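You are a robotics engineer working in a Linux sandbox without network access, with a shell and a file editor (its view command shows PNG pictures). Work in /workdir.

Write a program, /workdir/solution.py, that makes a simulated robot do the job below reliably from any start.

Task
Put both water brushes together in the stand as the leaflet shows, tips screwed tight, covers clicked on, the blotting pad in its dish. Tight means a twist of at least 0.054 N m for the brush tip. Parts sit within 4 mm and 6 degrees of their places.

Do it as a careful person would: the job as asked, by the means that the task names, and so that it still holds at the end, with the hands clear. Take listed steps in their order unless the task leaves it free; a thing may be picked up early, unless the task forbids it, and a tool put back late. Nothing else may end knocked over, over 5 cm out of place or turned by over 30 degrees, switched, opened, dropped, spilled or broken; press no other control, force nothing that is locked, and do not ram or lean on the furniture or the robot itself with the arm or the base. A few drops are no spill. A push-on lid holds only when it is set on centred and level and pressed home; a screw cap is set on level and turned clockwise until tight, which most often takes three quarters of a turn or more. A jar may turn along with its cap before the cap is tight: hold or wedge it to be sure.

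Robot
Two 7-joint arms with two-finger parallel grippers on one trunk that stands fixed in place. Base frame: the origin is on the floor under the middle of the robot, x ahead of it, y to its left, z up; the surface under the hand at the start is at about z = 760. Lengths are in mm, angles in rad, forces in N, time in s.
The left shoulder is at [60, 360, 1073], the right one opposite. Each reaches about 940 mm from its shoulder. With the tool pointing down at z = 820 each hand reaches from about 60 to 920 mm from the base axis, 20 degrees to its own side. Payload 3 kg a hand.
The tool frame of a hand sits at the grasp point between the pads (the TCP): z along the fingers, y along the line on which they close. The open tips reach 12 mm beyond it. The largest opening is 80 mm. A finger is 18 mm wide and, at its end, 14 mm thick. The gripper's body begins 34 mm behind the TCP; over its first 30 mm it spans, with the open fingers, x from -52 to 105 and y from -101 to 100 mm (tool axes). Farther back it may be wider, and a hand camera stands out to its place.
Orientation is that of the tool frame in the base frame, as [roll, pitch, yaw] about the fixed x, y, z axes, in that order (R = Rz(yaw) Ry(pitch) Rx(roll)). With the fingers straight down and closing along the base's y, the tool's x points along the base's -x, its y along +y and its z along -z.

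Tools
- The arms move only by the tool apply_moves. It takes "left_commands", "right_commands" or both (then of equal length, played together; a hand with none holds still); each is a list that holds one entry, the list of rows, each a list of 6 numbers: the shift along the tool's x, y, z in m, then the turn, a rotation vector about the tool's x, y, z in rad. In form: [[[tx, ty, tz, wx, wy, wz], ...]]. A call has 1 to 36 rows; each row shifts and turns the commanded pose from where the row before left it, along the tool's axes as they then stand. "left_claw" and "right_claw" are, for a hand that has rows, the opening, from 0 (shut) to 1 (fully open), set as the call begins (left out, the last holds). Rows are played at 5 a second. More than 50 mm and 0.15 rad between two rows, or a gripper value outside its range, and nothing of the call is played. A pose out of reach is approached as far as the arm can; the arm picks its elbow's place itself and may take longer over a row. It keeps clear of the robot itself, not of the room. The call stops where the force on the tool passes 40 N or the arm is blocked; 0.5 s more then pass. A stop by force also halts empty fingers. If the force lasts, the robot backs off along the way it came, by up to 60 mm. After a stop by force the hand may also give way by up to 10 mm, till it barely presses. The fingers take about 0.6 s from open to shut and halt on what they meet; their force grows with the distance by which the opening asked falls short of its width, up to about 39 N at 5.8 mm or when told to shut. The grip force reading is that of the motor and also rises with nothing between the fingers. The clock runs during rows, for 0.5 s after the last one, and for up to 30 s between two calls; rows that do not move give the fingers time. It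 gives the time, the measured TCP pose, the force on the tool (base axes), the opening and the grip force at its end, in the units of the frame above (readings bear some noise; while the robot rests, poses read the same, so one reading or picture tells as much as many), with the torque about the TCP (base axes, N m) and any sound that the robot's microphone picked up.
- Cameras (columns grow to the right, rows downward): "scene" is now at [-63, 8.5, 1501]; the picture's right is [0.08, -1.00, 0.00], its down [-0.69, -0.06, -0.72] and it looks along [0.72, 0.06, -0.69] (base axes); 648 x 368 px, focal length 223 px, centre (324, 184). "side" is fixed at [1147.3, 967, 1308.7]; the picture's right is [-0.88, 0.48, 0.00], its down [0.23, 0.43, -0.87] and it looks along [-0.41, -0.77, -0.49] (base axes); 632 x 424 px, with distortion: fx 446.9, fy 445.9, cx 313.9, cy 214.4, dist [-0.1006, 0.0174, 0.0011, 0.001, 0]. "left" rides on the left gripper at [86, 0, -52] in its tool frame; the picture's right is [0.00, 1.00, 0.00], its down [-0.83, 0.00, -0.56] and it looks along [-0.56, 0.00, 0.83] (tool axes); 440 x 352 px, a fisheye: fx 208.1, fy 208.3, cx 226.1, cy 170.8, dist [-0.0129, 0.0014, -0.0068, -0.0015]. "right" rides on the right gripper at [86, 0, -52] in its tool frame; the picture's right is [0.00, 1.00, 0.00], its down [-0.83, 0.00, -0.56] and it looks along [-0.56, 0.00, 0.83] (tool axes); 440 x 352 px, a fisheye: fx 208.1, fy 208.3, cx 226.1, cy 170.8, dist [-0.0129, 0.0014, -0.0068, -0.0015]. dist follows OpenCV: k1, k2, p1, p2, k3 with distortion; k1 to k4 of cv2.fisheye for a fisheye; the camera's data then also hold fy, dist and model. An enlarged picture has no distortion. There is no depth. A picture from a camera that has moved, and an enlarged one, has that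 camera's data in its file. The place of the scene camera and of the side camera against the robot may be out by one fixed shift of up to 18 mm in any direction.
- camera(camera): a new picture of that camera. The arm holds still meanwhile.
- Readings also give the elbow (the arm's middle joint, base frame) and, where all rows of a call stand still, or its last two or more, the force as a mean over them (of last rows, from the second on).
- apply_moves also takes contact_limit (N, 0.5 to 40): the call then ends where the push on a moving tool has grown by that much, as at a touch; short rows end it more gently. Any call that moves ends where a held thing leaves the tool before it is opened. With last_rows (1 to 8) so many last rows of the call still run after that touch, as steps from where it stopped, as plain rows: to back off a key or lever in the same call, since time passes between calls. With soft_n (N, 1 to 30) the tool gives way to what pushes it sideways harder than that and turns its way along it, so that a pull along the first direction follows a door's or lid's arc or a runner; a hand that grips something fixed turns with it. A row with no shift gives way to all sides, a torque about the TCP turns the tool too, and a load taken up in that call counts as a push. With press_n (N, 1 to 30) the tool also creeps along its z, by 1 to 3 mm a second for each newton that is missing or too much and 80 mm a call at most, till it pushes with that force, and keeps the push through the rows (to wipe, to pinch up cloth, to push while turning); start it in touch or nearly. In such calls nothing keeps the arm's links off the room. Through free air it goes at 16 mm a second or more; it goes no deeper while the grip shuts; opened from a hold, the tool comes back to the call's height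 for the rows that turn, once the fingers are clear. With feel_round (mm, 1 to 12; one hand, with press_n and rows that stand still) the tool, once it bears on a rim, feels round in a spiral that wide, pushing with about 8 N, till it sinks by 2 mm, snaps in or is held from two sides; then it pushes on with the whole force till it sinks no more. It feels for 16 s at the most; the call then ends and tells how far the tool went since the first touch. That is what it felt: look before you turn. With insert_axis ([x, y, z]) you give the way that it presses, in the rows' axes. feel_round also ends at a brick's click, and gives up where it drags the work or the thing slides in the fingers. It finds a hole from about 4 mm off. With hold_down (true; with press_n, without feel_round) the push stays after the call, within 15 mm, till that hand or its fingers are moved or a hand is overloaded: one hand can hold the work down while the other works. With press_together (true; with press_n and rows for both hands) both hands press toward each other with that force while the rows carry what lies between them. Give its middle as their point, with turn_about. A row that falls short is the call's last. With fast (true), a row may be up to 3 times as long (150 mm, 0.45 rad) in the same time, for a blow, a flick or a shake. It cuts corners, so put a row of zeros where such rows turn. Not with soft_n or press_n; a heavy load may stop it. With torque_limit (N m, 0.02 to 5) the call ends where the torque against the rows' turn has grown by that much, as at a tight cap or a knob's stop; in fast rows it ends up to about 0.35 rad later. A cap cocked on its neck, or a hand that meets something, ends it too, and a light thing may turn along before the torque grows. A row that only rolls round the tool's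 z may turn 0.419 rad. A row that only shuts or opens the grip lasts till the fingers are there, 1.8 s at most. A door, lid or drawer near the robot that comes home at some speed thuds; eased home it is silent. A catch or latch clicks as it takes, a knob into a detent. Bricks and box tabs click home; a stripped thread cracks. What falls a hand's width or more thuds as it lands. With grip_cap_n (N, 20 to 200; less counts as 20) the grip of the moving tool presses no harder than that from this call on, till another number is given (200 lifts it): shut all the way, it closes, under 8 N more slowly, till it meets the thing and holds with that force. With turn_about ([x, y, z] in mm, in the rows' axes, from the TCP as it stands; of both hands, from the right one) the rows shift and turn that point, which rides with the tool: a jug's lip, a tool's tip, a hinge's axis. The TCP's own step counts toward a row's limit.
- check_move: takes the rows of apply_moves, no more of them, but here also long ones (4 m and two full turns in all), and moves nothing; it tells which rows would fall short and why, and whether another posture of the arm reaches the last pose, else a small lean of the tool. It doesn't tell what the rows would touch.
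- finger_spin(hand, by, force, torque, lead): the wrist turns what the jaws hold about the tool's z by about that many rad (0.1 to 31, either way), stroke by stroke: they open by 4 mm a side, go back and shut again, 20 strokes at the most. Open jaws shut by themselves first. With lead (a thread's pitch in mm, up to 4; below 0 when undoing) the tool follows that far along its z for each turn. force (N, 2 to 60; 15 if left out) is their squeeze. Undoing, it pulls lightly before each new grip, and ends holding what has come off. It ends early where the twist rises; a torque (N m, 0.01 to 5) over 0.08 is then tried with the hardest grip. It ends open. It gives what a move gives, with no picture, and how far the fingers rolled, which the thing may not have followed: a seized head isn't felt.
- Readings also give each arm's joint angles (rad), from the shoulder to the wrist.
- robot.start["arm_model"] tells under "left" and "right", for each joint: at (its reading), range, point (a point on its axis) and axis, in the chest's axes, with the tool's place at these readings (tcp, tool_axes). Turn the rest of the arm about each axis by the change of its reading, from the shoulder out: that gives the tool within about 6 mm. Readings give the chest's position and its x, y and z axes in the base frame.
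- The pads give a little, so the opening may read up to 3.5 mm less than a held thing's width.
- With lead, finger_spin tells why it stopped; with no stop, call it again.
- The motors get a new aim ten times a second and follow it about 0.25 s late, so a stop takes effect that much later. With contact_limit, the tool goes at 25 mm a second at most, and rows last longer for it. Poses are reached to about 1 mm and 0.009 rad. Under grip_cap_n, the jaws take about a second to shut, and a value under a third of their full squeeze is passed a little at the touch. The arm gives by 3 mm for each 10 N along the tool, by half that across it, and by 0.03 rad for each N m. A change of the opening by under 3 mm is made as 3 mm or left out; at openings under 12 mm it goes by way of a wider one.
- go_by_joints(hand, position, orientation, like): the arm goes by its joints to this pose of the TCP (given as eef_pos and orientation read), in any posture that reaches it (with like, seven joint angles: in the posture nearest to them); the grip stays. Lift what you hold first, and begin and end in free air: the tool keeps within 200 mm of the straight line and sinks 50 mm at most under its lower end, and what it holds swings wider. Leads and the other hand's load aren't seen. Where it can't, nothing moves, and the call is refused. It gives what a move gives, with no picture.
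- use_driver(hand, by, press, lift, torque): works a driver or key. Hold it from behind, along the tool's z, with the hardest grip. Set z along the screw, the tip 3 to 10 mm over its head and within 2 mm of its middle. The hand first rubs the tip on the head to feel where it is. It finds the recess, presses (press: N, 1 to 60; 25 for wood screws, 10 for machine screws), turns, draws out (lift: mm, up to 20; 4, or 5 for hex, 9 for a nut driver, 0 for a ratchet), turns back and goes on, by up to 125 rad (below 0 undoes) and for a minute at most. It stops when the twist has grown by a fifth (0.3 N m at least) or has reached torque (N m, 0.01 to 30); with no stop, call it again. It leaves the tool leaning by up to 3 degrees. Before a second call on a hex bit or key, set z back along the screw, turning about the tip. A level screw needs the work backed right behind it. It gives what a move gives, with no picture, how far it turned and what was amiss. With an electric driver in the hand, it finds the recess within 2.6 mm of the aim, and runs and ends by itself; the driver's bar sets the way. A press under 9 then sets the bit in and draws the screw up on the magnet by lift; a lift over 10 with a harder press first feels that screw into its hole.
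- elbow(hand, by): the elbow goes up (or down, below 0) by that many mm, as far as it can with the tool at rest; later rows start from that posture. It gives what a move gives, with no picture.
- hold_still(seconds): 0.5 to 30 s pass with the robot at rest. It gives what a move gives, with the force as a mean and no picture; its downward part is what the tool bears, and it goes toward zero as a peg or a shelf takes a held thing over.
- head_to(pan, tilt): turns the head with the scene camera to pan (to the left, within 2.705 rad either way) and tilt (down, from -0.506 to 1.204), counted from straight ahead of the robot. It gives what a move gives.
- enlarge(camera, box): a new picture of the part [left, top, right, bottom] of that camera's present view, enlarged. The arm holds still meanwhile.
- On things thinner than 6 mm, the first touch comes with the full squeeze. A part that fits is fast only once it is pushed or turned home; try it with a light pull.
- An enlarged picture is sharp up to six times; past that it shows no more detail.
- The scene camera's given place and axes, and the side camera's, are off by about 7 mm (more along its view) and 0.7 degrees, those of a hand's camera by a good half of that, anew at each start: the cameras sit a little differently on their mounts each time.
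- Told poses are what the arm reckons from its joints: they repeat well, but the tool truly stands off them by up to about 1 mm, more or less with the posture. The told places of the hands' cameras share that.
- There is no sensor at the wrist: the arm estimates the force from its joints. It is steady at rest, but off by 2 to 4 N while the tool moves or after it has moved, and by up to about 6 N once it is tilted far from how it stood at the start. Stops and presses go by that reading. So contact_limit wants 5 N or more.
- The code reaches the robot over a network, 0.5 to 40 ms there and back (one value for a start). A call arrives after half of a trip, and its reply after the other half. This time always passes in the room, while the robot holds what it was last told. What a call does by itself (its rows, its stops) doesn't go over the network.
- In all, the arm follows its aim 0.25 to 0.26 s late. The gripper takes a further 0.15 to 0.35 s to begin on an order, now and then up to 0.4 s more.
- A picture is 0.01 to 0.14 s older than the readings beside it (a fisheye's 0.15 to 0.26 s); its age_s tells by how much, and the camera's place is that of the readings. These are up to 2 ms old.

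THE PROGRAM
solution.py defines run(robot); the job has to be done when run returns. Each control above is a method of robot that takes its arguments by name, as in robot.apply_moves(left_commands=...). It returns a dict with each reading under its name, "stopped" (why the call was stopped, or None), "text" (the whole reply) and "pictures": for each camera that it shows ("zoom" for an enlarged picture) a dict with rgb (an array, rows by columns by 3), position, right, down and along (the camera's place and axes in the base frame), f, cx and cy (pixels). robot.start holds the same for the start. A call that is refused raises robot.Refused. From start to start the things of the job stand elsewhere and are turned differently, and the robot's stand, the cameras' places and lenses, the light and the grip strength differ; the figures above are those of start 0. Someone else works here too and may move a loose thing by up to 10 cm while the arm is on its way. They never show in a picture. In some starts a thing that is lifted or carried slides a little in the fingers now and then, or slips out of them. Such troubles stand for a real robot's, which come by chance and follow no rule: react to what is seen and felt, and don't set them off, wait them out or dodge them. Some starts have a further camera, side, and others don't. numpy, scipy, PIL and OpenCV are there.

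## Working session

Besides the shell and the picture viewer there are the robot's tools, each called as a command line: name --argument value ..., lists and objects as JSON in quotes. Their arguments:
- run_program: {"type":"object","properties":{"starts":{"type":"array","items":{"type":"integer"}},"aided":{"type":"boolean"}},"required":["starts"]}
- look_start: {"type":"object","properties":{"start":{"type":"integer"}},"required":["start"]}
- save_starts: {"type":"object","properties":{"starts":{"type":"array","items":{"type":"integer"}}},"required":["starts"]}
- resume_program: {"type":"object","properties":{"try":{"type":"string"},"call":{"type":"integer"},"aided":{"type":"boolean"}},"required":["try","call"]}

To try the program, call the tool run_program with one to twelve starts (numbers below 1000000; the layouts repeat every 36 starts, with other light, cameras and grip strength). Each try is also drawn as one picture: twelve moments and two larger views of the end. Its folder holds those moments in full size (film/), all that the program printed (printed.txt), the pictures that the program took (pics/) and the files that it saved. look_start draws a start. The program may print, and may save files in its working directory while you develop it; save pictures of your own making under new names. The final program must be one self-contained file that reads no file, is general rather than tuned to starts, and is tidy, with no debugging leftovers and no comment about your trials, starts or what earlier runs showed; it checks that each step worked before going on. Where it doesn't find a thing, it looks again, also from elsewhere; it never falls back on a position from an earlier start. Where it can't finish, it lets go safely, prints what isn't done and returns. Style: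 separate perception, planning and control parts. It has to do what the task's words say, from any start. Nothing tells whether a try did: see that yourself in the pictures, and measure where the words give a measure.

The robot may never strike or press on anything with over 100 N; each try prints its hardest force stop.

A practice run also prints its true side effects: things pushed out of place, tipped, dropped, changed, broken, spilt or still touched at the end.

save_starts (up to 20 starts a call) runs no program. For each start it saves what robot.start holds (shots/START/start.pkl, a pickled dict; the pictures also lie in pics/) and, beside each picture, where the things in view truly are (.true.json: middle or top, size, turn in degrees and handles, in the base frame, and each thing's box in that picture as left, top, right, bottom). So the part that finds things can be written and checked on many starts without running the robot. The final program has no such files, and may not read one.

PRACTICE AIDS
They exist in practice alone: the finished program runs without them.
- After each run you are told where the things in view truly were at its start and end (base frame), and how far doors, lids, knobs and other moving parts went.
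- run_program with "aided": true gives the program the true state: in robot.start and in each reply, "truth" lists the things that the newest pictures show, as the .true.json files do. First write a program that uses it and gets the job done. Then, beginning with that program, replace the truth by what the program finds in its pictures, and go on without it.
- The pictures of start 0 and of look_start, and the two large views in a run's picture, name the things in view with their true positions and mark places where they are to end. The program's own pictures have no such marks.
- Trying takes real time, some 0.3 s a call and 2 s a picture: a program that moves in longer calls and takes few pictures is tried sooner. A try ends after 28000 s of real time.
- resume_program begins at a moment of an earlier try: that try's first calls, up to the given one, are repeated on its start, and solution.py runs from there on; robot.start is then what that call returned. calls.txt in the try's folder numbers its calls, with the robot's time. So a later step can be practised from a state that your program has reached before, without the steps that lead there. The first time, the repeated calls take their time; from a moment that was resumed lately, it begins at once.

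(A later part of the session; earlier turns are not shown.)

```bash
cd /workdir && sed -n 1,470p dev/src/f_task.py
```

```text
# ======================================================================================
# The job
# ======================================================================================

# The camera's bearing, its lean from upright and the hand's heading in degrees, and the distance.
CALIBRATION_VIEWS = ((0, 20, 0, 330), (0, 45, 0, 150), (60, 25, 80, 190), (0, 8, 170, 160), (-60, 25, -80, 260))

# In N m: the 0.054 that makes a tip tight, with a margin for the error of the wrist's reading.
TIGHTENING_TWIST = 0.09

# In N: the limits of the squeeze for picking things up, and for pushing them into their seats.
GENTLE_GRIP, FULL_GRIP = 20, 200


def slanting(bearing, lean):
    """The direction of a look from a bearing that leans from straight down."""
    return -level(bearing) * math.sin(lean) - Z * math.cos(lean)


@dataclass
class Hold:
    """A part in a hand, with its pose in the tool frame."""
    arm: Arm
    part: Part
    offset: np.ndarray
    width: float

    @property
    def frame(self):
        return self.arm.tool @ self.offset

    def points(self):
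        return transform(self.offset, self.part.shape.skin())

    def lost(self):
        return self.arm.opening < self.width - 5.5

    def askew(self):
        return self.arm.opening > self.width + 2


class Bench:
    """What is known of the bench, and the ways to look at it and to move over it."""

    ARM_SPACING = 15.0

    def __init__(self, robot):
        self.link = Link(robot)
        self.arms = [Arm(self.link, side) for side in ('left', 'right')]
        self.chains = [arm.planner.chain for arm in self.arms]
        self.stand = self.board = self.leaflet = self.hold = None
        self.tried_grasps, self.tried_views = [], []
        self.head_shift, self.head_balance = np.zeros(3), None
        self.parts = [Part(PAD, 'magenta'), *(Part(BARREL, colour) for colour in HOLES),
                      *(Part(TIPS[colour], colour) for colour in HOLES), *(Part(COVER, colour) for colour in HOLES)]

    def part(self, colour, kind):
        return next(part for part in self.parts if (part.colour, part.kind) == (colour, kind))

    def others(self, *without):
        """The parts that are known to lie or stand somewhere."""
        held = self.hold.part if self.hold else None
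        return [part for part in self.parts if part.frame is not None and part is not held and part not in without]

    def below(self, part):
        """The parts in the stand on which a part goes."""
        return [other for other in self.others(part) if other.seated and other.colour == part.colour]

    def screens(self, *without):
        """The things that may hide a part."""
        boxes = stand_boxes(self.stand) + leaflet_boxes(self.leaflet)
        return boxes + [box for part in self.others(*without) for box in part.shape.boxes(part.frame)]

    def boxes(self, *without):
        """Everything that the arms have to keep clear of."""
        if self.leaflet is None:
            return [Box.spanning(np.eye(4), (400, -900, 0), (1400, 900, TABLE_HEIGHT + 200))]
        return bench_boxes(self.board) + self.screens(*without)

    def other(self, arm):
        return self.arms[arm is self.arms[0]]

    def arms_near(self, point):
        return sorted(self.arms, key=lambda arm: np.linalg.norm(arm.planner.chain.shoulder - point))

    # Moving

    def surroundings(self, arm):
        """Everything that an arm has to keep clear of, the other arm and its load included."""
        other = self.other(arm)
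        boxes = other.boxes()
        if self.hold and self.hold.arm is other:
            boxes += self.hold.part.shape.boxes(self.hold.frame)
        return self.boxes() + [box.grown(self.ARM_SPACING) for box in boxes]

    def travel(self, arm, postures, goal=None, alone=True):
        """Swings an arm to the first of some postures to which there is a clear way; tells whether it could."""
        if alone:
            self.rest(self.other(arm))
        load = self.hold.points() if self.hold and self.hold.arm is arm else None
        boxes = self.surroundings(arm)
        for joints in postures:
            for direct in (True, False):
                route = arm.planner.route(arm.joints, joints, arm.opening, load, boxes, direct)
                if route is None:
                    break
                *steps, _ = arm.planner.steps([arm.joints, *route])
                if all(arm.swing(step) for step in steps) and arm.swing(joints, goal):
                    return True
        return False

    def go(self, arm, postures, goal=None, alone=True):
        if not self.travel(arm, postures, goal, alone):
            raise Trouble(f'the {arm.side} arm has no clear way')

    def rest(self, *arms):
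        """Takes arms out of the way, in the order in which they can pass each other."""
        arms = [arm for arm in arms if np.abs(arm.joints - arm.planner.rest).max() > 0.3]
        for arm in [arm for arm in arms if not self.travel(arm, [arm.planner.rest], alone=False)]:
            self.go(arm, [arm.planner.rest], alone=False)

    def aim_camera(self, arm, target, direction, distances, heading=None, without=(), beside=None):
        """Brings a hand's camera to where it sees a target along a direction; tells whether it could.

        With a heading, the camera's side of the hand points as nearly that way as it can.
        With beside, the boxes that the other arm is going to fill, that arm stays where it is.
        """
        alone, screens = beside is None, self.screens(*without)
        boxes = self.boxes() if alone else self.surroundings(arm) + [box.grown(self.ARM_SPACING) for box in beside]
        for distance in distances:
            if any(box.hides(target - direction * distance, target[None] + Z)[0] for box in screens):
                continue
            options = []
            for goal in viewing_poses(arm.mount, target, direction, distance):
                if goal[2, 2] < -0.45 and arm.planner.hand_gap(goal, FULL_OPENING, boxes) > 18:
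                    astray = 0 if heading is None else 4 * angle_between(goal[:3, 0] * (1, 1, 0), level(heading))
                    options += [(cost + astray, joints, goal)
                                for cost, joints in arm.planner.postures(goal, boxes, arm.joints)[:1]]
            options.sort(key=lambda option: option[0])
            if any(self.travel(arm, [joints], goal, alone) for _, joints, goal in options[:3]):
                return True
        return False

    # Looking

    def head_view(self, target, width):
        """An enlarged picture from the head, this many mm wide at the target."""
        self.rest(*self.arms)
        lens = self.link.robot.start['pictures']['scene']
        offset = target - lens['position']
        self.link.call('head_to', pan=heading_of(offset), tilt=math.atan2(-offset[2], np.linalg.norm(offset[:2])))
        self.link.call('hold_still', seconds=0.5)
        size = np.array(lens['rgb'].shape[1::-1])
        half = np.minimum(size / size[0] * lens['f'] * width / 2 / np.linalg.norm(offset), size / 2)
        box = [int(value) for value in (*(size / 2 - half), *(size / 2 + half))]
        view = View(self.link.call('enlarge', camera='scene', box=box)['pictures']['zoom'], balance=self.head_balance)
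        view.frame = shifted(view.frame, self.head_shift)
        return view

    def get_bearings(self):
        """Finds the stand and the leaflet with the head, then measures the stand with each hand."""
        for x, y in ((700, 0), (700, 250), (700, -250), (500, 0)):
            around = pose((x, y, TABLE_HEIGHT + STAND_TO_TABLE))
            view = self.head_view(around[:3, 3], 800)
            score, seen = spot_stand(view, around, 260)
            if score > 0.65:
                break
        else:
            raise Trouble('the stand was not found')
        self.stand = self.board = seen
        self.head_balance = white_balance([view], seen)
        self.leaflet = spot_leaflet(self.head_view(transform(seen, (-40, 260, 40)), 750), seen)
        for arm in self.arms:
            self.calibrate(arm)
        self.head_shift = self.stand[:3, 3] - seen[:3, 3]
        self.leaflet = shifted(self.leaflet, self.head_shift)
        self.measure_leaflet()

    def measure_leaflet(self):
        """Looks at the leaflet's right end from before and from behind its sheet."""
        arm, views = self.arms[1], []
        for bearings in ((-135, -150, -115), (-60, -75, -90)):
            target = transform(self.leaflet, (80, -12, 70))
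            if any(self.aim_camera(arm, target, slanting(bearing * DEG, 42 * DEG), (300, 360)) for bearing in bearings):
                views.append(arm.look(transform(self.leaflet, corners((-15, -15, 0), (205, 15, 200)))))
        fit = fit_leaflet(views, self.leaflet)
        if fit.support > 0.55:
            self.leaflet = fit.frame

    def calibrate(self, arm):
        """Looks at the stand from several sides, to learn where it is and how the hand's camera sits."""
        home = heading_of(arm.planner.chain.shoulder - self.stand[:3, 3])
        for further in (0, 40):
            views, guess = [], self.stand
            for side, lean, heading, distance in CALIBRATION_VIEWS:
                if self.aim_camera(arm, transform(guess, (0, -20, 0)), slanting(home + side * DEG, lean * DEG),
                                   distance + further + np.array([0, 40]), home + heading * DEG):
                    margin = 8 if views else 30
                    views.append(arm.look(transform(guess, corners((-36 - margin, -100 - margin, -5),
                                                                   (36 + margin, 50 + margin, 0)))))
                    score, seen = spot_stand(views[0], self.stand, 40)
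                    guess = seen if score > 0.6 else guess
            fit = fit_mount(views, guess)
            if fit.support > 0.6:
                self.stand = self.board = fit.frame
                arm.correction, arm.balance = arm.correction @ fit.correction, white_balance(views, fit.frame)
                return
        raise Trouble(f'the {arm.side} camera did not find the stand')

    def follow_stand(self, frame, tolerance):
        """Takes a new pose of the stand down if it has been moved; tells whether it has."""
        distance, angle = difference(frame, self.stand)
        if distance < tolerance and angle < tolerance * 0.7 * DEG:
            return False
        self.stand = frame
        for part in self.parts:
            if part.seated:
                part.frame = place_of(part, frame)
        return True

    def see_stand(self, view, guess, reaches):
        """Fits the stand's edges in a view, as far as the seated parts do not hide them."""
        seated = [box for part in self.parts if part.seated for box in part.shape.boxes(place_of(part, guess))]
        return fit_stand([view], guess, seated, spread=(3, 3, 0, 0, 0, 0.04), reaches=reaches)

    def track_stand(self, view):
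        """Looks for the stand all over a view; tells whether it has been moved."""
        score, seen = spot_stand(view, self.stand, 130)
        if score < 0.5:
            return False
        fit = self.see_stand(view, seen, (5, 3, 2))
        return fit.support > 0.55 and self.follow_stand(fit.frame, 5)

    def note(self, view, parts, low, high):
        """Takes down where a wide view shows loose parts, if that is not where they were."""
        known = [part for part in self.others(*parts) if part.seated or part.sure] + labels(self.stand)
        found = spot_parts(view, parts, self.board @ pose(-Z * STAND_TO_BOARD), low, high, known,
                           stand_boxes(self.stand) + leaflet_boxes(self.leaflet))
        known += [Part(part.shape, part.colour, frame) for part, frame in found.items()]
        missing = [part for part in parts if part not in found]
        found |= spot_parts(view, missing, self.stand, (-70, -150), (70, 90), known, [])
        for part, frame in found.items():
            hub = transform(frame, part.shape.hub)
            if part.frame is None or np.linalg.norm(np.cross(part.hub - hub, unit(hub - view.eye))) > 9:
                part.frame, part.sure = frame, False

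    def survey(self):
        """Looks over the bench with the head."""
        view = self.head_view(transform(self.board, (-10, -30, -STAND_TO_BOARD)), 800)
        self.track_stand(view)
        self.note(view, [part for part in self.parts if not part.seated], (-200, -410), (220, 340))

    def search(self, part):
        """Looks for a part from above with the hands, first near the stand and then further out."""
        for x, y in ((20, -20), (20, 130), (20, -190), (-100, 60), (-100, -140), (160, 60), (160, -140),
                     (0, -380), (170, 260), (170, -360), (300, 0), (0, -560)):
            target = transform(self.board, (x, y, 0))
            for arm in self.arms_near(target):
                home = heading_of(arm.planner.chain.shoulder - target)
                slants = [slanting(home, lean * DEG) for lean in (5, 25, 45)]
                if any(self.aim_camera(arm, target, slant, (260, 330), home) for slant in slants):
                    view = arm.look(target + corners((-120, -120, -35), (120, 120, -35)))
                    loose = [other for other in self.parts if other.colour == part.colour and not other.seated]
                    self.note(view, [other for other in loose if other is part or not other.sure],
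                              (x - 170, y - 170), (x + 170, y + 170))
                    break
            if part.frame is not None and self.inspect(part):
                return
        raise Trouble(f'the {part.name} was not found')

    def inspect(self, part):
        """Measures a loose part from two sides; forgets its place if it is not there."""
        axis = heading_of(part.frame[:3, 0 if part.shape is PAD else 2])
        views = []
        for arm in self.arms_near(part.hub):
            home = heading_of(arm.planner.chain.shoulder - part.hub)
            slants = [slanting(axis + bearing * DEG, lean * DEG) for lean in (32, 16)
                      for bearing in (40, -40, 140, -140, 0, 180)]
            slants += [slanting(home, lean * DEG) for lean in (5, 25, 45)]
            while slants and len(views) < 2:
                taken = [unit(part.hub - view.eye) for view in views]
                slants = [slant for slant in slants if all(angle_between(slant, other) > 25 * DEG for other in taken)]
                slants.sort(key=lambda slant: sum(slant @ other for other in taken) if taken
                            else slant @ level(home) + 2 * abs(slant[2] + 0.85))
                if slants and self.aim_camera(arm, part.hub, slants.pop(0), (190, 250, 320), without=[part]):
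                    views.append(arm.look(part.extent(12 if part.sure else 24)))
            if views:
                break
        others = [other for other in self.others(part) if other.sure or np.linalg.norm(other.hub - part.hub) > 15]
        screens = [box for other in others if other.sure for box in other.shape.boxes(other.frame)]
        part.frame = measure_loose(views, part, others, stand_boxes(self.stand) + leaflet_boxes(self.leaflet) + screens)
        part.sure = part.frame is not None
        return part.sure

    def locate(self, part):
        """Finds out exactly where a loose part and its neighbours are now."""
        at_dish = part.shape is PAD and part.sure and stand_boxes(self.stand)[1].distance(part.hub) < 20
        if at_dish and self.inspect(part):
            return
        for _ in range(2):
            self.survey()
            if part.frame is not None and self.inspect(part):
                break
        else:
            self.search(part)
        for other in self.others(part):
            if not other.sure and np.linalg.norm(other.hub - part.hub) < 45 + other.shape.length / 2:
                rough = other.frame
                if not self.inspect(other):
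                    other.frame = rough

    def misplaced(self, arm, parts):
        """Which seated parts a hand's camera does not see in their places, each with its pose if it shows."""
        outline = transform(self.stand, corners((-42, -115, -16), (42, 58, 0)))
        view = arm.look(np.vstack([outline, *(part.extent(6) for part in parts)]))
        view.screens += hand_boxes(self.other(arm).tool, self.other(arm).opening)
        stand = self.see_stand(view, self.stand, (12, 8, 5, 3, 2))
        if stand.support < 0.8 and self.track_stand(view):
            stand = self.see_stand(view, self.stand, (3, 2))
        if stand.support < 0.45:
            return dict.fromkeys(parts)
        self.follow_stand(stand.frame, 2.5)
        wrong = {}
        for part in parts:
            place, below = place_of(part, stand.frame), self.below(part)
            spread = (2, 2, 2, 0.08, 0.08, 0.04) if part.shape is PAD else (0.8, 0.8, 2, 0.02, 0.02, 0)
            fit = fit_part([view], part, place, spread, below + labels(self.stand), self.screens(part, *below))
            distance = np.linalg.norm(transform(fit.frame, part.shape.middle) - transform(place, part.shape.middle))
            if not fit.credible or distance > 3.5 or angle_between(fit.frame[:3, 2], Z) > 6 * DEG:
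                wrong[part] = fit.frame if fit.credible else None
        return wrong

    def confirm(self, parts, watcher=None):
        """Makes sure that parts sit in their places; those that no look shows there count as loose again."""
        wrong = self.misplaced(watcher, parts) if watcher else dict.fromkeys(parts)
        for bearing in (165, 215, 125):
            if not wrong:
                return
            target = transform(self.stand, (0, -20, 40))
            slants = [slanting(heading_of(self.stand[:3, 0]) + bearing * DEG, lean * DEG) for lean in (45, 30)]
            for arm, slant in itertools.product(self.arms_near(target - 100 * slants[0]), slants):
                if self.aim_camera(arm, target, slant, (270, 340), without=self.parts):
                    wrong = self.misplaced(arm, list(wrong))
                    break
        for part, frame in wrong.items():
            if frame is None or part.shape is PAD:
                part.frame, part.sure, part.seated = frame, frame is not None, False
            part.fastened = False
        if wrong:
            raise Trouble(f'the {next(iter(wrong)).name} is not in its place')

    def post_watcher(self, mouth, outlook, above):
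        """Brings the free hand's camera to where it sees the seat, and the held part above it, from the side."""
        hold = self.hold
        watcher, part = self.other(hold.arm), hold.part
        below = self.below(part)
        drops = {'tip': (0, 10, 20, 30), 'cover': (25, 35, 45, 55)}.get(part.kind, (-1,))
        seat = mouth + np.vstack([section(10, 10, -drop, count=6) for drop in drops])
        ends = np.vstack([section(10, 10, height, count=6) for height in (0, part.shape.length)])
        sights = [(marks, self.screens(*below) + hand_boxes(tool, hold.width)[:1])
                  for marks, tool in ((seat, outlook), (transform(above @ hold.offset, ends), above))]
        target = (mouth + 2 * sights[1][0].mean(axis=0)) / 3
        home = heading_of(watcher.planner.chain.shoulder - target)
        options = []
        for bearing, lean in itertools.product(np.arange(0, 360, 15) * DEG, (62 * DEG, 50 * DEG, 38 * DEG)):
            direction = slanting(bearing, lean)
            across = abs(direction @ hold.arm.tool[:3, 1])
            hidden = max(np.any([box.hides(target - 250 * direction, marks) for box in screens], axis=0).mean()
                         for marks, screens in sights)
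            if across > 0.45 and hidden < 0.55:
                tries = sum(other is part and angle_between(direction, tried) < 20 * DEG
                            for other, tried in self.tried_views)
                options.append((3 * hidden - across - 0.3 * math.cos(bearing - home) + 0.6 * tries, direction))
        options.sort(key=lambda option: option[0])
        reserved = [Box(shifted(box.frame, (above - outlook)[:3, 3] * share), box.half, box.rounding)
                    for box in hold.arm.boxes() for share in (Z, 1)]
        for _, direction in options[:16]:
            if self.aim_camera(watcher, target, direction, (230, 300), without=below, beside=reserved):
                self.tried_views.append((part, direction))
                return watcher
        return None

    def look_in_hand(self, views):
        """Measures how the held part sits in the fingers."""
        hold, tool = self.hold, self.hold.arm.tool
        part, guess = hold.part, hold.frame
        if part.shape is PAD:
            guess = max((guess @ symmetry for symmetry in symmetries(PAD)),
                        key=lambda frame: frame[:3, 1] @ tool[:3, 1] - frame[:3, 2] @ tool[:3, 2])
            spread = (3, 0.6, 3, 0.01, 0.1, 0.01)
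        else:
            if part.shape.round:
                guess = pose(guess[:3, 3], axes(guess[:3, 2], np.cross(tool[:3, 1], guess[:3, 2])))
            spread = np.array([2.5, 0.6, 4, 0.01, 0.1, 0])
            if abs(guess[:3, 1] @ tool[:3, 1]) < 0.5:
                spread = spread[[1, 0, 2, 4, 3, 5]]
        pivot = Z * transform(inverse(guess), tool[:3, 3])[2]
        fit = fit_part(views, part, guess, spread, self.others() + labels(self.stand), pivot=pivot)
        if not fit.credible:
            raise Trouble(f'the {part.name} cannot be made out in the fingers')
        hold.offset = nearest_twin(inverse(tool) @ fit.frame, hold.offset, part.shape)


@dataclass
class Reach:
    """How an arm gets to a grasp: the shifts from it on the way in, and the postures at the first of them.

    With a push, the fingers do not close but move the part that far.
    """
    arm: Arm
    grasp: Grasp
    way: list
    postures: list
    cost: float
    push: np.ndarray = None


class Job(Bench):
    """The steps of the leaflet."""

    # Taking and shifting

    def reaches(self, part, grasp, boxes, push=None):
        """How each arm can get to a grasp, and on from it by a push. One that has been tried costs more."""
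        tool = part.frame @ inverse(grasp.offset)
        way = way_in(self.arms[0].planner, tool, grasp, part, boxes)
        for arm in self.arms_near(part.hub) if way else ():
            shifts = [*way, np.zeros(3)] + ([] if push is None else [push])
            entries = arm.planner.entry([shifted(tool, shift) for shift in shifts], boxes, arm.planner.ready)
            if entries:
                tries = sum(alike(tool, tried) for tried in self.tried_grasps)
                cost = grasp.cost + 0.5 * entries[0][0] + len(way) - 1 + 2 * tries
                yield Reach(arm, grasp, way, [joints for _, joints in entries], cost, push)

    def choose_grasp(self, part, for_seating, extra=(), without=()):
        """The best reach for a part that an arm can make, or None."""
        present = self.boxes(part, *without)
        boxes, options = present + list(extra), []
        for grasp in itertools.islice(clear_grasps(part, boxes, for_seating, self.chains), 400):
            if options and (len(options) > 5 or grasp.cost > min(option.cost for option in options) - 1.5):
                break
            for reach in self.reaches(part, grasp, boxes):
                if not for_seating:
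                    options.append(reach)
                elif len(reach.way) == 1:
                    held = centred(grasp.offset, part.shape, grasp.width)
                    for cost, _, _ in seatings(reach.arm.planner, part, held, grasp.width, self.stand, present,
                                               reach.postures[0], spare=1.5)[:1]:
                        options.append(replace(reach, cost=reach.cost + 0.5 * cost))
        return min(options, key=lambda option: option.cost, default=None)

    def choose_shove(self, part):
        """The best push of a rod to where it can be grasped, or half of the way there; or None."""
        boxes, options = self.boxes(part), []
        leeway = Leeway(boxes, part.hub, 210)
        for end, way, frame in shove_ways(part, self.board, boxes):
            for share in (1, 0.5):
                push = way * share
                grasps = itertools.islice(clear_shoves(part, end, push, leeway, self.chains), 12)
                reach = next((reach for grasp in grasps for reach in self.reaches(part, grasp, boxes, push)), None)
                if reach:
                    after = self.choose_grasp(Part(part.shape, part.colour, frame), False, without=[part])
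                    if after:
                        effort = np.linalg.norm(way) / 60 + difference(frame, part.frame)[1] / (8 * DEG) + 4 / share
                        options.append(replace(reach, cost=0.4 * reach.cost + effort + after.cost))
                    break
        return min(options, key=lambda option: option.cost, default=None)

    def last_look(self, arm, part):
        """Measures a part from where the hand hovers over it; gives the move from its former pose."""
```

```bash
cd /workdir && sed -n 471,915p dev/src/f_task.py
```

```text
        view = arm.look(part.extent(10))
        spread = (1.5, 1.5, 0.3, 0.01, 0.01, 0.05) if part.shape is PAD else (0.3, 2, 1.5, 0.06, 0.01, 0)
        guess = facing_frame(part) if part.shape.round else part.frame
        fit = fit_part([view], part, guess, spread, self.others(part), self.screens(part), part.shape.hub)
        change = fit.frame @ inverse(guess)
        if not fit.credible or np.linalg.norm(transform(change, part.hub) - part.hub) > 4:
            part.sure = False
            raise Trouble(f'the {part.name} is no longer where it was')
        part.frame = change @ part.frame
        if part.shape is COVER and open_at_foot([view], part.frame, self.screens(part)) < -0.5:
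            part.frame = end_for_end(part.frame, COVER)
            raise Trouble(f'the {part.name} lies the other way round')
        return change

    def close_on(self, arm, part, grasp, tool):
        """Lowers the open fingers round a part and shuts them.

        For a shallow grasp they feel for the floor. A part that is wedged askew comes free when it is lifted a little.
        """
        arm.settle(shifted(tool, Z * 22), 0.5)
        part.sure = False
        shallow = grasp.bite < SURE_BITE
        if arm.touch(shifted(tool, Z * 3)) or arm.touch(shifted(tool, Z * -2.5 * shallow), step=0.8):
            if arm.tool[2, 3] - tool[2, 3] > min(2.5, grasp.bite + 0.7):
                raise Trouble(f'the fingers met something on their way to the {part.name}')
            arm.move(shifted(arm.tool, Z * (0.3 if shallow else 1.0)))
        arm.grip(0, grip_cap_n=GENTLE_GRIP)
        hold = Hold(arm, part, centred(inverse(arm.tool) @ part.frame, part.shape, grasp.width), grasp.width)
        if hold.askew():
            arm.move(shifted(arm.tool, Z * 5), step=1)
        if hold.lost() or hold.askew():
            arm.grip(grasp.opening)
            raise Trouble(f'the fingers did not close on the {part.name}')
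        self.hold = hold

    @contextlib.contextmanager
    def hovering(self, part, reach):
        """Brings a hand over a part, and afterwards back the same way. Gives the tool's pose at the part."""
        arm, tool = reach.arm, part.frame @ inverse(reach.grasp.offset)
        self.tried_grasps.append(tool.copy())
        arm.grip(reach.grasp.opening, grip_cap_n=FULL_GRIP)
        self.go(arm, reach.postures, shifted(tool, reach.way[0]))
        passed = reach.way[:1]
        try:
            for shift in reach.way[1:]:
                arm.move(shifted(tool, shift), step=12)
                passed.append(shift)
            yield tool
        finally:
            for shift in reversed(passed):
                arm.move(shifted(tool, shift), step=12)

    def take(self, part, reach):
        """Grips a part where a last look shows it."""
        with self.hovering(part, reach) as tool:
            seen = self.last_look(reach.arm, part) @ tool
            tool[:] = shifted(seen, Z * (tool - seen)[2, 3])
            self.close_on(reach.arm, part, reach.grasp, tool)

    def shove(self, part, reach):
        """Pushes a rod along the bench with the back of a finger."""
        arm, way = reach.arm, reach.push
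        with self.hovering(part, reach) as tool:
            arm.settle(shifted(tool, Z * 22), 0.5)
            part.sure = False
            if arm.touch(tool, step=1.5):
                if arm.tool[2, 3] - tool[2, 3] > 3:
                    raise Trouble(f'the fingers met something on their way to the {part.name}')
                arm.move(shifted(arm.tool, Z * 1.5))
            start = arm.aim
            arm.touch(shifted(start, way + unit(way) * SHOVE_RUN_UP), step=3)
            part.frame = shifted(part.frame, (arm.tool - start)[:3, 3] - unit(way) * SHOVE_RUN_UP)
            arm.move(start, step=12)

    def ways_to_lay(self):
        """Free places for the held part, best first: its pose, the tool's, a gap that the hand needs, and postures."""
        hold = self.hold
        arm, part, boxes = hold.arm, hold.part, self.boxes()
        places = resting_places(part, self.board, boxes)[:150]
        for lift, frame in itertools.product((6, 12, 20), places):
            tools = [frame @ symmetry @ inverse(hold.offset) for symmetry in symmetries(part.shape)]
            for tool in sorted(tools, key=lambda tool: tool[2, 2])[:4 if part.shape is PAD else 1]:
                if arm.planner.hand_gap(shifted(tool, Z * lift), hold.width + 12, boxes) > 1:
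                    stations = [shifted(tool, Z * HOVER), shifted(tool, Z * (lift - 6))]
                    entries = arm.planner.entry(stations, boxes, arm.joints)
                    if entries:
                        yield frame, tool, lift, [joints for _, joints in entries]

    def lay_down(self):
        """Lays the held part on a free place from which it can be taken for seating."""
        hold = self.hold
        arm, part = hold.arm, hold.part
        brushes = brush_boxes(self.stand) if part.shape.round else []
        options = []
        for frame, tool, lift, postures in itertools.islice(self.ways_to_lay(), 30):
            reach = self.choose_grasp(Part(part.shape, part.colour, frame), True, brushes)
            options.append((lift / 2 + len(options) / 10 + (reach.cost if reach else 50), frame, tool, lift, postures))
            if len(options) > 2 and min(option[0] for option in options) < 9:
                break
        for _, frame, tool, lift, postures in sorted(options, key=lambda option: option[0]):
            if self.travel(arm, postures, shifted(tool, Z * HOVER)):
                arm.move(shifted(tool, Z * (lift + 6)))
                arm.touch(shifted(tool, Z * -4), force=6, step=1.0)
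                arm.grip(hold.width + 12)
                part.frame, self.hold = frame, None
                arm.move(shifted(arm.tool, Z * HOVER), step=12)
                return
        raise Trouble(f'there is no place to lay the {part.name}')

    def set_down(self):
        """Lowers the held part onto whatever is below it, and lets go."""
        hold = self.hold
        arm = hold.arm
        arm.touch(shifted(arm.tool, Z * (TABLE_HEIGHT - arm.tool[2, 3])), force=6)
        arm.grip(hold.width + 12)
        hold.part.frame, self.hold = None, None
        arm.move(shifted(arm.tool, Z * HOVER), step=12)

    def free_hand(self):
        if self.hold:
            try:
                self.lay_down()
            except Trouble:
                self.recover()
                if self.hold:
                    self.set_down()

    def in_the_way(self, part):
        """A loose neighbour that keeps the hands from a part and can itself be taken, or None."""
        near = sorted((other for other in self.others(part) if not other.seated),
                      key=lambda other: np.linalg.norm(other.hub - part.hub))
        near = [other for other in near if np.linalg.norm(other.hub - part.hub) < 130]
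        for group in [[other] for other in near] + [near] * (len(near) > 1):
            if self.choose_grasp(part, False, without=group):
                for other in group:
                    if self.choose_grasp(other, False):
                        return other
        return None

    def shift(self, part):
        """Brings a located part that lies badly to a better place, or else clears its side."""
        reach = self.choose_grasp(part, for_seating=False)
        if reach is None and (neighbour := self.in_the_way(part)):
            part = neighbour
            self.locate(part)
            reach = self.choose_grasp(part, for_seating=False)
        shove = self.choose_shove(part) if part.shape is not PAD and (reach is None or reach.cost > 14) else None
        if shove and (reach is None or shove.cost < reach.cost):
            self.shove(part, shove)
        elif reach:
            self.take(part, reach)
            self.lay_down()
        else:
            raise Trouble(f'the {part.name} cannot be reached')

    def fetch(self, part):
        """Takes a part in a grasp that is good for seating it, shifting it first where it has to."""
        self.free_hand()
        for _ in range(6):
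            self.locate(part)
            reach = self.choose_grasp(part, for_seating=True)
            if reach is not None:
                self.take(part, reach)
                if part.shape is not PAD:
                    reach.arm.grip(0, grip_cap_n=FULL_GRIP)
                return
            self.shift(part)
        raise Trouble(f'the {part.name} cannot be taken the right way round')

    def make_room(self, part):
        """Shifts a part that the upright brushes would later keep the hand from."""
        brushes, barrels = brush_boxes(self.stand), [other for other in self.parts if other.shape is BARREL]
        self.free_hand()
        if part.frame is not None and min(box.distance(part.hub + Z * 50) for box in brushes) > 125:
            return
        for _ in range(3):
            self.locate(part)
            for for_seating in (True, False):
                reach = self.choose_grasp(part, for_seating, brushes, barrels)
                if reach and reach.grasp.cost < 7:
                    return
            self.shift(part)

    # Seating

    def look_past_hand(self, arm, points):
        """A view of points near the holding hand, which may hide some of them."""
        hold = self.hold
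        if hold.lost():
            raise Trouble(f'the {hold.part.name} slipped out')
        hold.part.frame = hold.frame
        view = arm.look(points)
        if arm is not hold.arm:
            view.screens += hand_boxes(hold.arm.tool, hold.arm.opening)
        return view

    def measure_seat(self, arm):
        """Where a hand's camera sees the seat of the held part; None if it does not."""
        part = self.hold.part
        carried = part.shape.boxes(self.hold.frame)
        if part.kind in ('pad', 'barrel'):
            low, high = (-112, -10) if part.shape is PAD else (-54, 57)
            view = self.look_past_hand(arm, transform(self.stand, corners((-40, low, -8), (40, high, 0))))
            screens = [box for other in self.others() for box in other.shape.boxes(other.frame)] + carried
            fit = fit_stand([view], self.stand, screens, spread=(3, 3, 0, 0, 0, 0.02), reaches=(12, 8, 5, 3, 2))
            return seat_of(part, fit.frame) if fit.support > 0.45 else None
        below = self.below(part)
        standing = Part(standing_shape(part.colour, part.kind == 'cover'), part.colour, seat_of(below[0], self.stand))
        view = self.look_past_hand(arm, standing.extent(5))
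        height = TIP_SET_ON if part.kind == 'tip' else COVER_HOME
        fit = fit_part([view], standing, standing.frame, (1.2, 1.2, 0, 0.006, 0.006, 0.05),
                       [part, *labels(self.stand)], self.screens(*below) + carried, Z * height)
        return pose(transform(fit.frame, Z * height), self.stand[:3, :3]) if fit.credible else None

    def line_up(self, symmetry, watcher):
        """Lines the held part up over its seat, as its own hand and the watcher see both.

        Gives the tool's pose for seating.
        """
        hold = self.hold
        arm, part = hold.arm, hold.part
        eyes = [arm, watcher] if watcher else [arm]
        outlook, via, *_ = seating_stations(seat_of(part, self.stand) @ symmetry @ inverse(hold.offset), part)
        if difference(arm.tool, outlook)[0] > 10:
            arm.move(via)
        arm.move(outlook)
        seats = [self.measure_seat(eye) for eye in eyes]
        around = self.stand[:3, 3] + corners((-150, -150, 0), (150, 150, 0))
        if seats[-1] is None and self.track_stand(self.look_past_hand(eyes[-1], around)):
            raise Trouble('the stand has been moved')
        if all(seat is None for seat in seats):
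            raise Trouble(f'the seat of the {part.name} cannot be made out')
        seats = [seat if seat is not None else next(seen for seen in seats if seen is not None) for seat in seats]
        arm.move(via)
        for _ in range(3):
            before = hold.offset
            arm.settle(seating_stations(seats[0] @ symmetry @ inverse(before), part)[2], 1.0)
            part.frame = hold.frame
            views = [self.look_past_hand(eye, part.extent(7)) for eye in eyes]
            for view, seat in zip(views, seats):
                view.frame = shifted(view.frame, (seats[0] - seat)[:3, 3])
            self.look_in_hand(views)
            distance, angle = difference(before, hold.offset)
            if distance < 2 and angle < 2 * DEG:
                break
        return seats[0] @ symmetry @ inverse(hold.offset)

    def lower(self, tool, aside):
        """Lowers the held part into its seat; tells whether it went down all the way."""
        arm, kind = self.hold.arm, self.hold.part.kind
        tool = shifted(tool, aside)
        arm.settle(shifted(tool, Z * (ENTRY[kind] + 3)), 0.25)
        if not arm.touch(shifted(tool, Z * 5), step=1.5):
            arm.touch(shifted(tool, Z * -3), step=0.8)
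        if self.hold.lost():
            raise Trouble(f'the {self.hold.part.name} slipped out')
        return arm.tool[2, 3] - tool[2, 3] < {'pad': 3.5, 'barrel': 4, 'tip': 2.2, 'cover': 4}[kind]

    def seat(self, part):
        """Takes a part and sets it into its seat."""
        if self.hold is None or self.hold.part is not part:
            self.fetch(part)
        hold = self.hold
        arm = hold.arm
        ways = seatings(arm.planner, part, hold.offset, hold.width, self.stand, self.boxes(), arm.joints)
        if not ways:
            self.lay_down()
            raise Trouble(f'the {part.name} sat badly in the fingers')
        symmetry = ways[0][1]
        seat = seat_of(part, self.stand)
        stations = seating_stations(seat @ symmetry @ inverse(hold.offset), part)
        self.go(arm, [joints for _, twin, joints in ways if twin is symmetry], stations[0])
        watcher = self.post_watcher(transform(seat, Z * ENTRY[part.kind]), stations[0], stations[2])
        for aside in ((0, 0), (0, 0), (0.9, 0), (-0.9, 0)):
            tool = self.line_up(symmetry, watcher)
            if self.lower(tool, np.array([*aside, 0])):
                break
            arm.move(shifted(arm.tool, Z * (tool[2, 3] + ENTRY[part.kind] + 12 - arm.tool[2, 3])), step=6)
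        else:
            self.lay_down()
            raise Trouble(f'the {part.name} would not go into its seat')
        if part.kind == 'cover':
            part.fastened = any(arm.press(force) for force in (16, 24, 30))
        self.let_go(part)
        self.confirm([part], watcher)
        self.rest(self.other(arm))

    def let_go(self, part):
        arm = self.hold.arm
        arm.grip(self.hold.width + (7 if part.kind == 'pad' else 11))
        part.frame, part.sure, part.seated, part.screwed_turns = seat_of(part, self.stand), True, True, 0.0
        self.hold = None
        away = Z * 50 if part.kind == 'pad' else -arm.tool[:3, 2] * 45 + Z * 10
        arm.move(shifted(arm.tool, away), step=10)

    # Fastening

    def reach_over(self, place, opening):
        """Brings a hand, fingers down, above a point over the brushes; gives the arm and its pose at the point."""
        boxes, options = self.boxes(), []
        for arm in self.arms_near(place):
            for heading in np.arange(0, 360, 45) * DEG:
                tool = pose(place, axes(-Z, level(heading)))
                for cost, joints in arm.planner.entry([shifted(tool, Z * 55), tool], boxes, arm.planner.ready)[:1]:
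                    options.append((cost + 2 * abs(joints[6] - arm.planner.ready[6]), arm, tool, joints))
        if not options:
            raise Trouble('no hand reaches over the stand')
        _, arm, tool, joints = min(options, key=lambda option: option[0])
        arm.grip(opening, grip_cap_n=FULL_GRIP)
        self.go(arm, [joints], shifted(tool, Z * 55))
        return arm, tool

    def see_seated(self, arm, part, spread):
        """Measures a part on its barrel from where the hand is."""
        view = arm.look(part.extent(10))
        below = self.below(part)
        screens = self.screens(part, *below)
        return fit_part([view], part, part.frame, spread, below, screens, part.shape.hub)

    @staticmethod
    def spin_tight(arm, tip, lowest):
        """Turns a tip until the twist has stopped the hand twice at the thread's end; tells whether it has.

        Between the rounds the hand goes back over the middle of the hole, no deeper than its lowest pose.
        """
        stops, room = 0, arm.tool[2, 3] - lowest[2, 3]
        for squeeze in [15] * 3 + [25] * 9:
            lead = {'lead': THREAD_PITCH} if room > 0.7 else {}
            rolled, tight = arm.spin(2 * math.pi, force=squeeze, torque=TIGHTENING_TWIST, **lead)
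            tip.screwed_turns += rolled / (2 * math.pi)
            stops = stops + 1 if tight and rolled < 0.3 else int(tight)
            room = np.clip(arm.tool[2, 3] - lowest[2, 3], 0, max(0, room))
            arm.move(shifted(lowest, Z * room))
            if stops >= 2 and tip.screwed_turns > 0.75 * THREAD_TURNS:
                return True
        return False

    def screw(self, tip):
        """Screws a tip tight from above, and turns its barrel back to the middle of its play."""
        grip_height = 26.0
        arm, tool = self.reach_over(transform(seat_of(tip, self.stand), Z * grip_height), 28)
        fit = self.see_seated(arm, tip, (1.5, 1.5, 0.7, 0.01, 0.01, 0))
        if not fit.credible:
            self.confirm([tip])
            raise Trouble(f'the {tip.name} cannot be made out from above')
        lowest = shifted(tool, Z * (TIP_HOME - TIP_SET_ON))
        tool = shifted(tool, (transform(fit.frame, Z * 15) - tool[:3, 3]) * (1, 1, 0))
        arm.settle(shifted(tool, Z * 14))
        if arm.touch(tool, step=1.5):
            arm.move(shifted(arm.tool, Z * 2.5))
        tip.fastened = self.spin_tight(arm, tip, lowest)
        if tip.fastened:
            tip.frame = place_of(tip, self.stand)
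            arm.grip(0, grip_cap_n=20)
            arm.move(nudged(arm.tool, [0, 0, 0, 0, 0, -4.5 * DEG]))
        arm.grip(28)
        arm.move(shifted(arm.tool, Z * 55), step=12)
        if not tip.fastened:
            raise Trouble(f'the {tip.name} did not come tight')

    def push_home(self, cover):
        """Presses a cover down with the shut fingers until it clicks."""
        arm, tool = self.reach_over(transform(cover.frame, Z * (COVER.length + FINGER_REACH)), 0)
        arm.settle(shifted(tool, Z * 15))
        arm.touch(shifted(tool, Z * -4), step=1.0)
        cover.fastened = any(arm.press(force) for force in (22, 30))
        arm.move(shifted(arm.tool, Z * 55), step=12)
        if not cover.fastened:
            raise Trouble(f'the {cover.name} did not click')

    # The order of the work

    def recover(self):
        """Notes a part that has slipped out, and gets a hand that is down among the things clear again."""
        self.link.call('hold_still', seconds=1.5)
        if self.hold and self.hold.lost():
            self.hold.part.frame, self.hold.part.sure, self.hold = None, False, None
        for arm in self.arms:
            if self.leaflet is not None and arm.planner.hand_gap(arm.tool, arm.opening, self.boxes()) < 15:
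                roofed = arm.planner.hand_gap(shifted(arm.tool, Z * 50), arm.opening, leaflet_boxes(self.leaflet)) < 5
                arm.aim = arm.tool
                for shift in (Z * 15, Z * 10 - Y * 70) if roofed else (Z * 50,):
                    arm.touch(shifted(arm.tool, shift), force=15, step=5)

    def persist(self, step, *arguments, attempts=6):
        """Tries a step several times; a held part gets a new grasp after every second failure."""
        for attempt in range(attempts):
            try:
                if attempt:
                    self.recover()
                    if attempt % 2 == 0:
                        self.free_hand()
                return step(*arguments)
            except Trouble as trouble:
                print(f'Setback: {trouble}.')
                if attempt == attempts - 1:
                    raise

    def fit(self, part):
        if not part.seated:
            self.seat(part)
        if part.kind == 'tip' and not part.fastened:
            self.screw(part)
        if part.kind == 'cover' and not part.fastened:
            self.push_home(part)

    def assemble(self):
        """Fits all parts that are not fitted yet, in the leaflet's order, and looks the result over."""
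        for part in self.parts:
            if part.kind == 'barrel' and not any(other.seated for other in self.parts[1:]):
                for later in self.parts[3:]:
                    with contextlib.suppress(Trouble):
                        self.persist(self.make_room, later, attempts=3)
            self.persist(self.fit, part)
        self.confirm([part for part in self.parts if part.kind in ('pad', 'cover')])

    def work(self):
        self.persist(self.get_bearings)
        self.persist(self.survey)
        self.persist(self.assemble, attempts=2)

    def undone(self):
        return [part.name for part in self.parts
                if not part.seated or (part.kind in ('tip', 'cover') and not part.fastened)]

    def finish(self):
        """Lays down what is still held and takes the hands clear."""
        for step in (self.recover, self.free_hand, lambda: self.rest(*self.arms)):
            try:
                step()
            except Trouble as trouble:
                print(f'While clearing up: {trouble}.')


def run(robot):
    job = Job(robot)
    try:
        job.work()
    except Trouble as trouble:
        print(f'Giving up: {trouble}.')
    finally:
        job.finish()
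    print(f'Not done: {", ".join(job.undone())}.' if job.undone() else 'Done.')
```

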